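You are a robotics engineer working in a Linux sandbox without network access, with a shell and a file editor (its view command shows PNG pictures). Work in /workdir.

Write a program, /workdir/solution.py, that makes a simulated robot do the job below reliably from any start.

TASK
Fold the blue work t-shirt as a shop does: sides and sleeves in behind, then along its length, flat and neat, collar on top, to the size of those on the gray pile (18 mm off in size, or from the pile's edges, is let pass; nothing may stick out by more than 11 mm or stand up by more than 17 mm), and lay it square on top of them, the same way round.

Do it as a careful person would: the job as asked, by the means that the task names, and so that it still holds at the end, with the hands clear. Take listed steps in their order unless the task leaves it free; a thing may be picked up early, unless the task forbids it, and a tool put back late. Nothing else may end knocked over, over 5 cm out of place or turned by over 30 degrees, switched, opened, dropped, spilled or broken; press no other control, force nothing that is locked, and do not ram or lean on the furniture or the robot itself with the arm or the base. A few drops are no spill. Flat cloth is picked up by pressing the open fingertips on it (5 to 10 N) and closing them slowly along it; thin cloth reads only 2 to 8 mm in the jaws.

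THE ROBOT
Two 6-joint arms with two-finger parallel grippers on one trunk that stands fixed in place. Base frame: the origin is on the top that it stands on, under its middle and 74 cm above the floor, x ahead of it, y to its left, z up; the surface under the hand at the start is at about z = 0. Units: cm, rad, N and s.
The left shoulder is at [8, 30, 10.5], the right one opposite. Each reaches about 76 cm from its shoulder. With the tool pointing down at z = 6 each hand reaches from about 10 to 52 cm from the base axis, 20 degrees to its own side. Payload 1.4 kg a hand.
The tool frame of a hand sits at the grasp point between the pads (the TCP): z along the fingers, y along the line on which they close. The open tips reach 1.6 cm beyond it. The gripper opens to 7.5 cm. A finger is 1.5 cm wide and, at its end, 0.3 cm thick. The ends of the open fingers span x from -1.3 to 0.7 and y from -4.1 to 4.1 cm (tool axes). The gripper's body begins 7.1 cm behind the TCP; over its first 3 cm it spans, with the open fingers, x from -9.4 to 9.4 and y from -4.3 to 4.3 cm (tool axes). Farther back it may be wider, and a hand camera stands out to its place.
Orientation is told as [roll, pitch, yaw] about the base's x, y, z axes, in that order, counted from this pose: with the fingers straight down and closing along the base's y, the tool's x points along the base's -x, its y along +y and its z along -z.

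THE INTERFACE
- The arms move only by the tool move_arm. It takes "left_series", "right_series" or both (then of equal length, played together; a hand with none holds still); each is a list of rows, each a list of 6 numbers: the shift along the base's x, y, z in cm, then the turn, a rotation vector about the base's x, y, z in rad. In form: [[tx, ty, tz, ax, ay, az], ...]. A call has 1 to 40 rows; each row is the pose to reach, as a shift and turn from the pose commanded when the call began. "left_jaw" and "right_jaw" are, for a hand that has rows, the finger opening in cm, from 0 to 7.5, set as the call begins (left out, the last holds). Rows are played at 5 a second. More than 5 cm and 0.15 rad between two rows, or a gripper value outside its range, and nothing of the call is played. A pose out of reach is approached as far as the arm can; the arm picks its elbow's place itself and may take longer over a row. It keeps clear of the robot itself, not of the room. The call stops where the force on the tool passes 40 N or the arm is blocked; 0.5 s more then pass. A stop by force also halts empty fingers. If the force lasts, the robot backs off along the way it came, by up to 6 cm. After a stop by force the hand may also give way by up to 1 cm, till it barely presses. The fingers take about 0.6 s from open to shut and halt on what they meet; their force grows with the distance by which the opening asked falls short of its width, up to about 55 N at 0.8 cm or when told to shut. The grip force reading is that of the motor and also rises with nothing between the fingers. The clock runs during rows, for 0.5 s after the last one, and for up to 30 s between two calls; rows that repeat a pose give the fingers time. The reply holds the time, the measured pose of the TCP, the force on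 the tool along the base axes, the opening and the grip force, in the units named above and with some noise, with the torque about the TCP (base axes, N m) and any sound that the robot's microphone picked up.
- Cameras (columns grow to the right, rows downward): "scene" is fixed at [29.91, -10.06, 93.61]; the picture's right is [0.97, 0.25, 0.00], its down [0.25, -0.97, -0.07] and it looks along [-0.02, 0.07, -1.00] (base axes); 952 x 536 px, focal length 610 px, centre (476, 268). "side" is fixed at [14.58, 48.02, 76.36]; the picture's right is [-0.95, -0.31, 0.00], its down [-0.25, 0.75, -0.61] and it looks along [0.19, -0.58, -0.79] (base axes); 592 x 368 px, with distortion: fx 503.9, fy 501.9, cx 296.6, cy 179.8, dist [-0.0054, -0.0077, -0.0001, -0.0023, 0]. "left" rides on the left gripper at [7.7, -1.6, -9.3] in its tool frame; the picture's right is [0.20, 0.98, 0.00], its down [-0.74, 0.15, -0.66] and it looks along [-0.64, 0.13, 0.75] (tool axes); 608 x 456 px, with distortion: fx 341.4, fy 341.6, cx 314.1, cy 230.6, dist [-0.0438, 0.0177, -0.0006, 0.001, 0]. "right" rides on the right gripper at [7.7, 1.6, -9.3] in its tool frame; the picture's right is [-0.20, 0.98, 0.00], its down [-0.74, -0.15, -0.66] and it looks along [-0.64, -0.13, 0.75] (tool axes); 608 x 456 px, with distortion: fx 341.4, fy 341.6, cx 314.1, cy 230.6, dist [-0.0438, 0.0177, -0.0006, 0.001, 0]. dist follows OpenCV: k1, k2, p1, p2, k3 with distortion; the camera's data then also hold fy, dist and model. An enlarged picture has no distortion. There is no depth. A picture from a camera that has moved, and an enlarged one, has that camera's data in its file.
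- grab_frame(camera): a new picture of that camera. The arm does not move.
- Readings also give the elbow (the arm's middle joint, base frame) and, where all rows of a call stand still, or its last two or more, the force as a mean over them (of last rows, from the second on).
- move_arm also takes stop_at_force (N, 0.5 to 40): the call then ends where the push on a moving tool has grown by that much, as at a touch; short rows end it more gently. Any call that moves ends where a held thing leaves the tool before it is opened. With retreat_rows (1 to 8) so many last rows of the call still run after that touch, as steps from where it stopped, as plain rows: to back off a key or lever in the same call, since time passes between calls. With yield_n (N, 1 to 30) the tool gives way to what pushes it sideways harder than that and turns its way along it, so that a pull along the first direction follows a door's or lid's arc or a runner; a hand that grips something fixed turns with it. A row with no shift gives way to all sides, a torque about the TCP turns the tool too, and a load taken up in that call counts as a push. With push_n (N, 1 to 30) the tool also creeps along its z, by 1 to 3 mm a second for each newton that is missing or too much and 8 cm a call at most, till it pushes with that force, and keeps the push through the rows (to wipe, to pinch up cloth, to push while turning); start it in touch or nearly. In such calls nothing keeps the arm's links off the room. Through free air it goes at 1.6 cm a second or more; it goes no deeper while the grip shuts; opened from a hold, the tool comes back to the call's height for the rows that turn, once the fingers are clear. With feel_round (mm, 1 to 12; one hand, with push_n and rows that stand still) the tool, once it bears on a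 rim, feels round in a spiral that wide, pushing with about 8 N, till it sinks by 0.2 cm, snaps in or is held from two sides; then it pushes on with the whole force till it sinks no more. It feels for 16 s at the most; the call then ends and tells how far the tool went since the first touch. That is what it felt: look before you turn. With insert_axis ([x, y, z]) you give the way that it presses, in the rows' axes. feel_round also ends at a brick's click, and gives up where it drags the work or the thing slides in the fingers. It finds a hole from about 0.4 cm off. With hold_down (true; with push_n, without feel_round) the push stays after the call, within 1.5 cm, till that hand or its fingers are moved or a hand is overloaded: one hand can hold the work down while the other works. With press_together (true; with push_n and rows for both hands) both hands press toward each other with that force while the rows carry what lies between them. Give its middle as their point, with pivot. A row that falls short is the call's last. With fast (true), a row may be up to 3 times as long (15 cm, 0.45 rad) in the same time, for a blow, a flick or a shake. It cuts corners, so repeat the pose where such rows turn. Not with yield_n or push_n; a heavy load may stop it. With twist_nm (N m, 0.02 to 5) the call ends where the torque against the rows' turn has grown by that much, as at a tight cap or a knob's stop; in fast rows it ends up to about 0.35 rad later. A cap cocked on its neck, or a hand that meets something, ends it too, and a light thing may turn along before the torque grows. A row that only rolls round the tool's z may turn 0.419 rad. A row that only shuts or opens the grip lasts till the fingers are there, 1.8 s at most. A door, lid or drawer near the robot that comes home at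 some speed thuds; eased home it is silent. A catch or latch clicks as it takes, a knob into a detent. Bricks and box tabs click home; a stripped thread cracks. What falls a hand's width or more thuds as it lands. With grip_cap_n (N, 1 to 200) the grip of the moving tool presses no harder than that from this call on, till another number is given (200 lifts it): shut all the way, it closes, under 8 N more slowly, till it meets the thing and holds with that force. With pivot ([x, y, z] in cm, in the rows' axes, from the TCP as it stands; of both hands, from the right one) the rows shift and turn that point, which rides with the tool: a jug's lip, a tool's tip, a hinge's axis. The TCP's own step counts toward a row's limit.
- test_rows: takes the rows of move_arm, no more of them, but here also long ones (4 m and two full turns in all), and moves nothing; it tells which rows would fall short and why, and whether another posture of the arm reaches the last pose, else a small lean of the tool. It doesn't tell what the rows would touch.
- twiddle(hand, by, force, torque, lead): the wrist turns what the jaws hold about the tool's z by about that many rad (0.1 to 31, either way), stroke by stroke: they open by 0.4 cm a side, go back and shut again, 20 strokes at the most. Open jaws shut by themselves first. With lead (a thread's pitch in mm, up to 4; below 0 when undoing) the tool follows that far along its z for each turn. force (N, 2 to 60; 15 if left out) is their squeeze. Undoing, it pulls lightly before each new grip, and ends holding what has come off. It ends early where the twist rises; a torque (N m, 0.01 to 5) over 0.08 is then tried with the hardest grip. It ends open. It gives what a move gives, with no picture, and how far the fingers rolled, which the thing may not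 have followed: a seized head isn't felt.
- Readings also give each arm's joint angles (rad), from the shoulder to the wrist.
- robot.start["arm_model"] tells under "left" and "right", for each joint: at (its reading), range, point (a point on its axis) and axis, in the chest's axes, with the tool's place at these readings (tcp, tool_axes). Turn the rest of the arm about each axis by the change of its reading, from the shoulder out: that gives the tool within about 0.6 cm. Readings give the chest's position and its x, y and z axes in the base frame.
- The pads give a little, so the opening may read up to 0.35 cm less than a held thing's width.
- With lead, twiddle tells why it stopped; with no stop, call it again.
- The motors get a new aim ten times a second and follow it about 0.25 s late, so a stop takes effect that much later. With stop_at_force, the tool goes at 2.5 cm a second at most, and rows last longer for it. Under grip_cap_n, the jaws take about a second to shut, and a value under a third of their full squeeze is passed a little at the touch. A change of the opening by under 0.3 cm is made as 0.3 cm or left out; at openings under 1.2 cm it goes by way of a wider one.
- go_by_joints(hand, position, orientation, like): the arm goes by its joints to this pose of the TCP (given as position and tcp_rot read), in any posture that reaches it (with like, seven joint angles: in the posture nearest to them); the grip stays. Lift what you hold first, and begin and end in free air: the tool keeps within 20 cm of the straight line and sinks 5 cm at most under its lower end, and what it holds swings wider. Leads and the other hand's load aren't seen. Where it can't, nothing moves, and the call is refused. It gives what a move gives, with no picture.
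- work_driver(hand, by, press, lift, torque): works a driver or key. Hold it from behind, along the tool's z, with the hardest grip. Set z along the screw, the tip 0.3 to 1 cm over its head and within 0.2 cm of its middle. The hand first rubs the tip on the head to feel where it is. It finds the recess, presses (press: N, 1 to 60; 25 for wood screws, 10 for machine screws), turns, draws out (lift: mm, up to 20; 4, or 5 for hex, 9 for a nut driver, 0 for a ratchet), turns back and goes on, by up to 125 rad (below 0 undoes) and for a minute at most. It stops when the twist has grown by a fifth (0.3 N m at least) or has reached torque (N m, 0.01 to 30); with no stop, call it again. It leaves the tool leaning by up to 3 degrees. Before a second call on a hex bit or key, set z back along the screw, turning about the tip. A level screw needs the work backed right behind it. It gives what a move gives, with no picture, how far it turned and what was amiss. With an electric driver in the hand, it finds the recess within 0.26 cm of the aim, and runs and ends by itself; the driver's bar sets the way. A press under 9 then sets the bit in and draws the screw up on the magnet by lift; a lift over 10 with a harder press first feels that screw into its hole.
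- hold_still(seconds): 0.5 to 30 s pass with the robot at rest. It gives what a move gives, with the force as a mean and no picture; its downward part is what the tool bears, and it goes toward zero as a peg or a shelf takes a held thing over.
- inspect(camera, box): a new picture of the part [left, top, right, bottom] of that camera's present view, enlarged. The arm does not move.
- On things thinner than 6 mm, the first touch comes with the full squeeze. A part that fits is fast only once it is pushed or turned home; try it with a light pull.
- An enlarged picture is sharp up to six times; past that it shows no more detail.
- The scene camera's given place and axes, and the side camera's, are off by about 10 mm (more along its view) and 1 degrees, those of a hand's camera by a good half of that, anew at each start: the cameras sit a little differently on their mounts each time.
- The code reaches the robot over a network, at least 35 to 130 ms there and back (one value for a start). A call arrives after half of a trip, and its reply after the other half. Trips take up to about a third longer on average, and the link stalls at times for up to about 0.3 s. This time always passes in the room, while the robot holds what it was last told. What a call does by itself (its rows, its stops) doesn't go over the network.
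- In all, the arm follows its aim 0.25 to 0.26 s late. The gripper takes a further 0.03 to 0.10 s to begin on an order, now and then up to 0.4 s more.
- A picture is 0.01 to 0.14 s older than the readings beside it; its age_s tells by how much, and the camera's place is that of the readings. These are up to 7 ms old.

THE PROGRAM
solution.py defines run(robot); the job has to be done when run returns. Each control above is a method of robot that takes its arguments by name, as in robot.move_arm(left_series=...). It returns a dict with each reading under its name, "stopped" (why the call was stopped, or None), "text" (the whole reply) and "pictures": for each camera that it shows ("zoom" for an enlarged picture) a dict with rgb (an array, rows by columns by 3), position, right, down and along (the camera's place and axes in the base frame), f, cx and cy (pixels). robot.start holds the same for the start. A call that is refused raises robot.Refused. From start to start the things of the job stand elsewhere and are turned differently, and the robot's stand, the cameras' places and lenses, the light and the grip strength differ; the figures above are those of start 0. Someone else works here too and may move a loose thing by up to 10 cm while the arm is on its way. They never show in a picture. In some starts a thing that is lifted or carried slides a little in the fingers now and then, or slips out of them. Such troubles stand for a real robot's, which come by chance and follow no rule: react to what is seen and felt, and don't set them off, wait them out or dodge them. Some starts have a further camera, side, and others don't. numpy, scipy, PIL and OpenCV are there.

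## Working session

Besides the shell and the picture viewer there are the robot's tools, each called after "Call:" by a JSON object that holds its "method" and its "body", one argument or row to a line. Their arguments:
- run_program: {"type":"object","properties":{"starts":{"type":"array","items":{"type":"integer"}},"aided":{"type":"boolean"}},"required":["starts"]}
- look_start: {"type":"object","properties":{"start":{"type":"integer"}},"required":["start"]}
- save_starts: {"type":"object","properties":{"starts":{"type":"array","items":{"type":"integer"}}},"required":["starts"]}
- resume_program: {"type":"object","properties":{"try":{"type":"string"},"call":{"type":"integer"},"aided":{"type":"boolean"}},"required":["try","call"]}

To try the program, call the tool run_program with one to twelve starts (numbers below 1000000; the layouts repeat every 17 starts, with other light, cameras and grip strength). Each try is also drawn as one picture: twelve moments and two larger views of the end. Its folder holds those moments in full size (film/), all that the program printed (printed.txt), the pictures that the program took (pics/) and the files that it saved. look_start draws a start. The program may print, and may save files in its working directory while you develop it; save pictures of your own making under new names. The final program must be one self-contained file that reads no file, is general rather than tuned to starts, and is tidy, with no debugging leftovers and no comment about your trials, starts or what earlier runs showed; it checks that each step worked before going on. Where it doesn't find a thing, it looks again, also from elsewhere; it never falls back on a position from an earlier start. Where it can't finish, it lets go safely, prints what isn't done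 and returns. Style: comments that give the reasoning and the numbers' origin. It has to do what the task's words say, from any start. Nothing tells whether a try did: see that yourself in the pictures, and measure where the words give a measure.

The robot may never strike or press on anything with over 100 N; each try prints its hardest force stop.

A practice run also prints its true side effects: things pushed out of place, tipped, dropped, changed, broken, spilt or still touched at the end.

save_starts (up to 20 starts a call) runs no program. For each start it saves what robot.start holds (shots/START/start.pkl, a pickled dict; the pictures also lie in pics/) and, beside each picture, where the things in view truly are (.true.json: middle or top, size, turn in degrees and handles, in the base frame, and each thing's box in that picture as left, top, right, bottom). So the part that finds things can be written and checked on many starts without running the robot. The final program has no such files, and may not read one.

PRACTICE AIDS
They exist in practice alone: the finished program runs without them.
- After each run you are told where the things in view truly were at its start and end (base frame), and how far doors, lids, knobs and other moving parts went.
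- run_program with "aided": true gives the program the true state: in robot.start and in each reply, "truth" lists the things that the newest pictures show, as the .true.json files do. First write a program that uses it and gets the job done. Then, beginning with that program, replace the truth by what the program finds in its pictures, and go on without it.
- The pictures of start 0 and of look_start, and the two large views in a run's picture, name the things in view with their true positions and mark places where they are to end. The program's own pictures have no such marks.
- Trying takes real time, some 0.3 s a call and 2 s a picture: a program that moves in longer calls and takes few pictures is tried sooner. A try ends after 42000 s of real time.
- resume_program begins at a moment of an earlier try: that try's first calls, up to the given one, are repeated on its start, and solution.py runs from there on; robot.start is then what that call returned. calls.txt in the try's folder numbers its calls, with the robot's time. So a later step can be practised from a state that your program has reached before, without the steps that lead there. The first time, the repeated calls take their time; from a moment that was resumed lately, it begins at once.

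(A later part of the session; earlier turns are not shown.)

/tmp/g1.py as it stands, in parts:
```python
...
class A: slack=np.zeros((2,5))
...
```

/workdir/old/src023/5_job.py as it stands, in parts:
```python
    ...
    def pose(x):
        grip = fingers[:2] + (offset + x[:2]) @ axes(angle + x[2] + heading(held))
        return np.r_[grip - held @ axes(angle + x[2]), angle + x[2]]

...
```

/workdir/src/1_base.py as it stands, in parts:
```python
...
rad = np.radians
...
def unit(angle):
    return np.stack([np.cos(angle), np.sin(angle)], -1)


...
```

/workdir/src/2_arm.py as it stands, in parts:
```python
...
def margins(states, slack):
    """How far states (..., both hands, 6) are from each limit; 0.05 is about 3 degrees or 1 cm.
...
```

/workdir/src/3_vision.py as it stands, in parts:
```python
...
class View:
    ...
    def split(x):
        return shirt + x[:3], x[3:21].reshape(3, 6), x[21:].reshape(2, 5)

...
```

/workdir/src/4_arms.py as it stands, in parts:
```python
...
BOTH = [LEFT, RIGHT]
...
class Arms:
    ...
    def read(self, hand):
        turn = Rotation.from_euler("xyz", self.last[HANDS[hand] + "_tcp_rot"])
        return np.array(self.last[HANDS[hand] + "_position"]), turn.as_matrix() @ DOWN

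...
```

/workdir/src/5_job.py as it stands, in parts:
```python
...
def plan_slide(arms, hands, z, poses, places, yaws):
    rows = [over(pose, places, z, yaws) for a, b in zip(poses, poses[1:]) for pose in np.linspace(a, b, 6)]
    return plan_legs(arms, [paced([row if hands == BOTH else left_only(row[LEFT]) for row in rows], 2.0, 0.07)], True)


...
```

View /tmp/m.png

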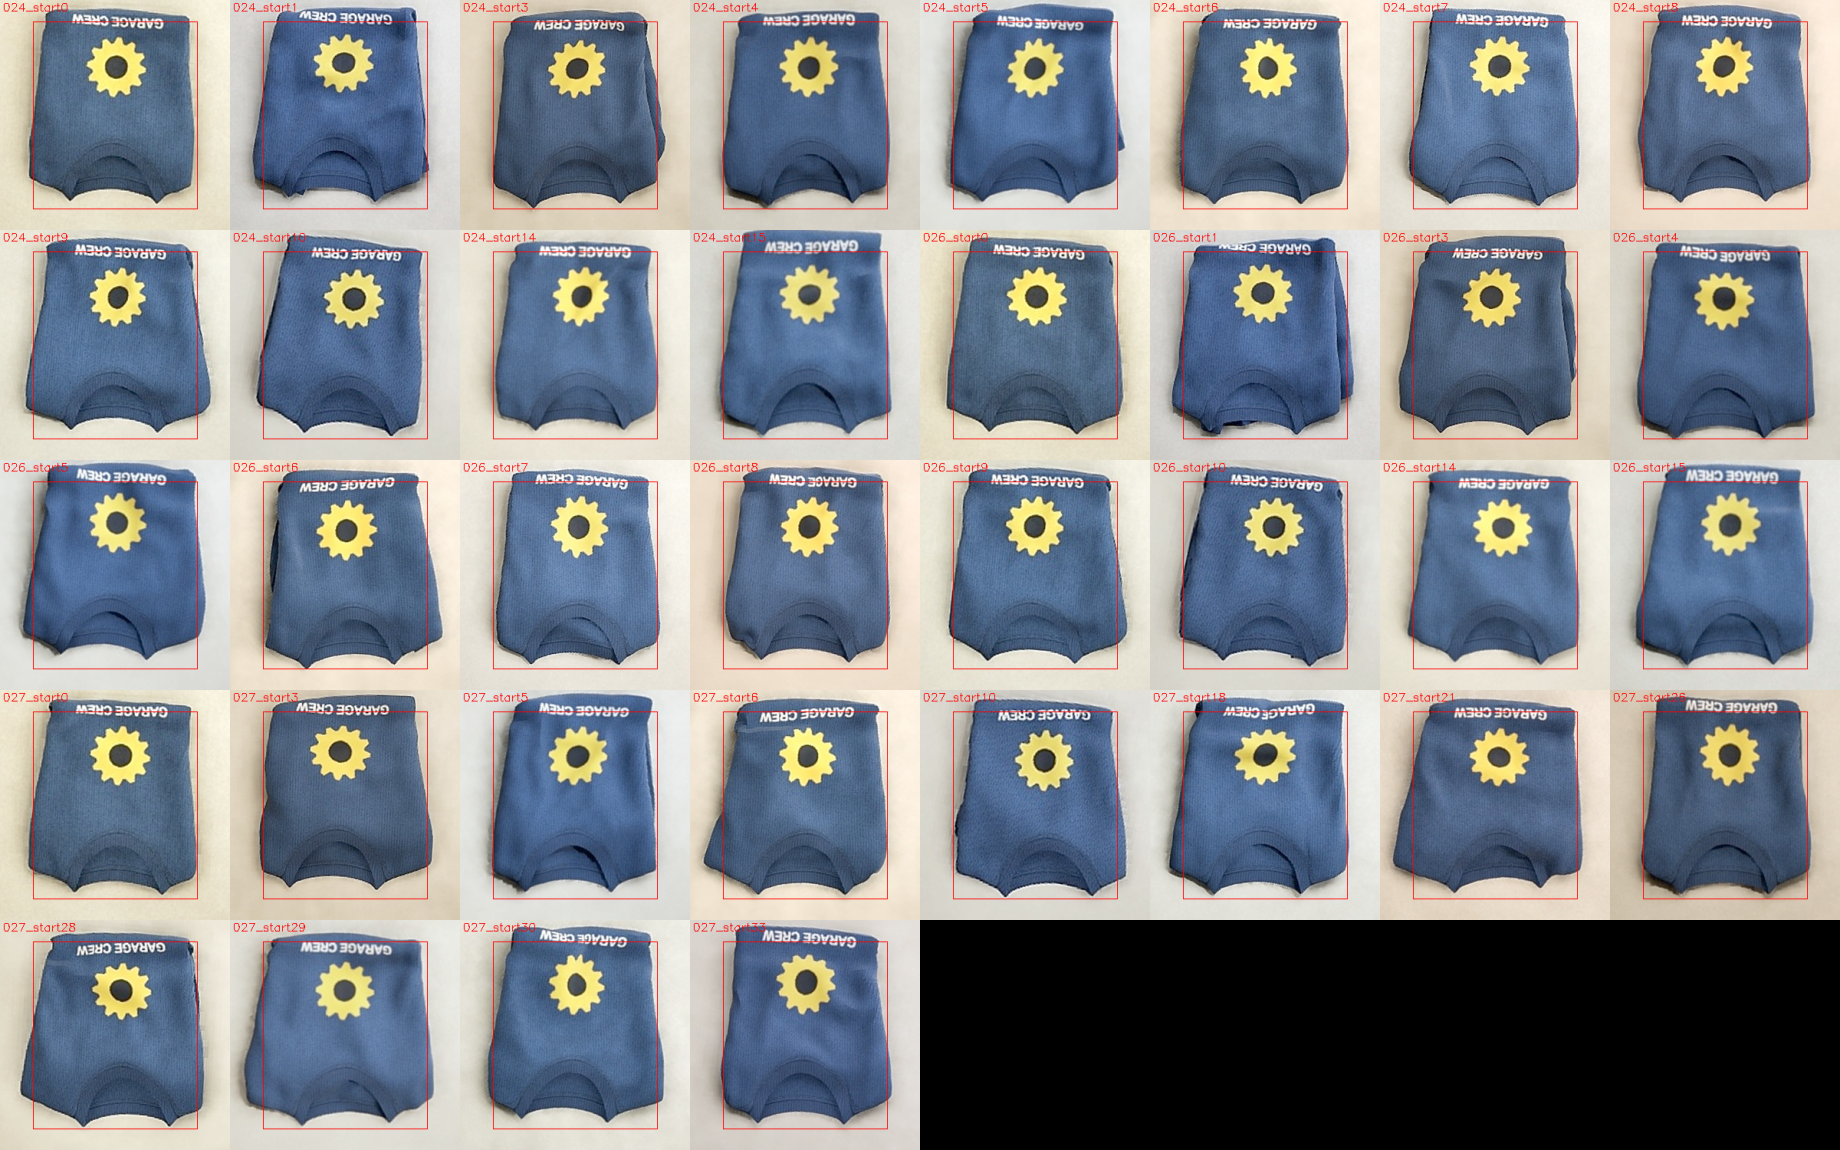

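```bash
cd /workdir; grep -n "pause" old/src026/5_job.py; sed -n '/^def fold_length/,/^# ---/p' old/src026/5_job.py | head -40; cat > /tmp/g2.py <<'E'
exec(open('/tmp/g1.py').read().split("if __name__")[0])
for start in ([37,-8,rad(101)],[35,-30,rad(98)]):
  for neck,h in (((12,-6),10),((13,-14),2),((13,-16),6),((12,-12),-2)):
    for a,yl in ((15,-110),(15,-70),(12,-90),(12,-70)):
        goal=np.r_[neck+23.3*unit(rad(h)),rad(h)]; pose=np.array(start); poses=[pose,np.array([max(goal[0],33),(pose[1]+goal[1])/2,(pose[2]+goal[2])/2]),goal]
        r,=plan_slide(A,BOTH,.6,poses,[[a,0],[-10,0]],rad([yl,10])); m=margins(r,A.slack); i=np.unravel_index(m.argmin(),m.shape)
        print(start[1],neck,h,a,yl,'m %.2f'%m.min(),i[0],len(r),i[1],*[np.degrees(r[k,:,3:]-[[p[2]+rad(yl),0,0],[p[2]+rad(10),0,0]])[:,[0,2]].ravel() for k,p in ((0,pose),(-1,goal))])
E
timeout 300 python3 /tmp/g2.py
```

```text
214:    for leg in legs if V['pause'] else [np.concatenate([legs[0], legs[1][1:]])]:
def fold_length(arms):
    if not RESUME:
        turn_strip(arms, locate_pile(arms))
    STAGE[:] = ['g', 0]
    strip, legs = approach(arms, BOTH, lambda view: find_folded(view, 0.6, 0.2), "the narrowed shirt",
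                           lambda strip: plan_length(arms, strip), V['open1'], 0.5)
    log("strip", strip[0], 2 * strip[2], strip[1])
    arms.pinch(BOTH, V['open1'], 0.5, V['press'], V['thick'])
    for leg in legs if V['pause'] else [np.concatenate([legs[0], legs[1][1:]])]:
        arms.carry(BOTH, leg)
        snap(arms, "scene", "left", "right")
    arms.set_jaws(BOTH, 4)
    arms.play(arms.steer([arms.aim - np.c_[3 * tool_axes(arms.aim)[..., 2], np.zeros((2, 3))]], 3))


# ---------------------------------------------------------------- onto the pile
-8 (12, -6) 10 15 -110 m 0.05 24 25 14 [ 0.  0. -0. -0.] [ 4. 22. -3. -9.]
-8 (12, -6) 10 15 -70 m 0.06 24 25 14 [ 0.  0. -0. -0.] [ 0. 18. -1. -5.]
-8 (12, -6) 10 12 -90 m 0.06 24 25 14 [ 0.  0.  0.  0.] [ 0. 14. -1. -5.]
-8 (12, -6) 10 12 -70 m 0.06 24 25 14 [ 0.  0. -0. -0.] [ 0. 13. -1. -4.]
-8 (13, -14) 2 15 -110 m 0.04 26 27 0 [ 0.  1.  0.  0.] [24. 43. -0.  0.]
-8 (13, -14) 2 15 -70 m 0.06 26 27 0 [ 0.  1. -0.  0.] [ 3. 37. -0.  0.]
-8 (13, -14) 2 12 -90 m 0.06 26 27 0 [ 0.  1.  0.  0.] [ 5. 36. -0.  0.]
-8 (13, -14) 2 12 -70 m 0.06 26 27 0 [-0.  1.  0.  0.] [ 1. 32. -0.  3.]
-8 (13, -16) 6 15 -110 m 0.05 25 26 0 [ 0.  1.  0.  0.] [18. 43. -0.  0.]
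-8 (13, -16) 6 15 -70 m 0.06 25 26 0 [ 0.  1. -0.  0.] [ 2. 35. -0.  0.]
-8 (13, -16) 6 12 -90 m 0.06 25 26 0 [ 0.  1.  0.  0.] [  4.  34.   0.   0.]
-8 (13, -16) 6 12 -70 m 0.06 25 26 0 [-0.  1.  0.  0.] [ 1. 31. -0.  3.]
-8 (12, -12) -2 15 -110 m 0.04 27 28 0 [ 0.  1.  0.  0.] [25. 43. -0.  0.]
-8 (12, -12) -2 15 -70 m 0.06 27 28 0 [ 0.  1. -0.  0.] [ 3. 37. -0.  0.]
-8 (12, -12) -2 12 -90 m 0.06 27 28 0 [ 0.  1.  0.  0.] [ 5. 36. -0.  0.]
-8 (12, -12) -2 12 -70 m 0.06 27 28 16 [ 0.  1.  0.  0.] [ 1. 32. -1.  1.]
-30 (12, -6) 10 15 -110 m 0.05 0 24 0 [-2. 20. -3. -3.] [ 3. 23. -2. -7.]
-30 (12, -6) 10 15 -70 m 0.03 0 24 0 [-17.  30.  -3.  -3.] [ 0. 18. -1. -4.]
-30 (12, -6) 10 12 -90 m 0.04 0 24 0 [-11.  33.  -3.  -3.] [ 0. 14. -1. -3.]
-30 (12, -6) 10 12 -70 m 0.03 0 24 0 [-24.  41.  -3.  -3.] [ 0. 14. -1. -3.]
-30 (13, -14) 2 15 -110 m 0.04 25 26 0 [-1. 20. -3. -3.] [24. 43.  0. -0.]
-30 (13, -14) 2 15 -70 m 0.03 0 26 0 [-16.  31.  -3.  -3.] [ 2. 37. -0. -0.]
-30 (13, -14) 2 12 -90 m 0.04 0 26 0 [-11.  34.  -3.  -3.] [ 4. 37. -0. -0.]
-30 (13, -14) 2 12 -70 m 0.04 0 26 0 [-24.  41.  -3.  -3.] [ 1. 32. -0.  4.]
-30 (13, -16) 6 15 -110 m 0.05 24 25 0 [-1. 20. -3. -3.] [18. 43.  0. -0.]
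-30 (13, -16) 6 15 -70 m 0.03 0 25 0 [-16.  31.  -3.  -3.] [ 2. 35. -0. -0.]
-30 (13, -16) 6 12 -90 m 0.04 0 25 0 [-11.  34.  -3.  -3.] [ 3. 34. -0. -0.]
-30 (13, -16) 6 12 -70 m 0.04 0 25 0 [-24.  41.  -3.  -3.] [ 1. 31. -0.  3.]
-30 (12, -12) -2 15 -110 m 0.04 26 27 0 [-1. 20. -3. -3.] [26. 43.  0. -0.]
-30 (12, -12) -2 15 -70 m 0.03 0 27 0 [-16.  31.  -3.  -3.] [ 2. 37. -0. -0.]
-30 (12, -12) -2 12 -90 m 0.04 0 27 0 [-11.  34.  -3.  -3.] [ 5. 37. -0. -0.]
-30 (12, -12) -2 12 -70 m 0.04 0 27 0 [-24.  41.  -3.  -3.] [ 0. 32. -1.  3.]
```

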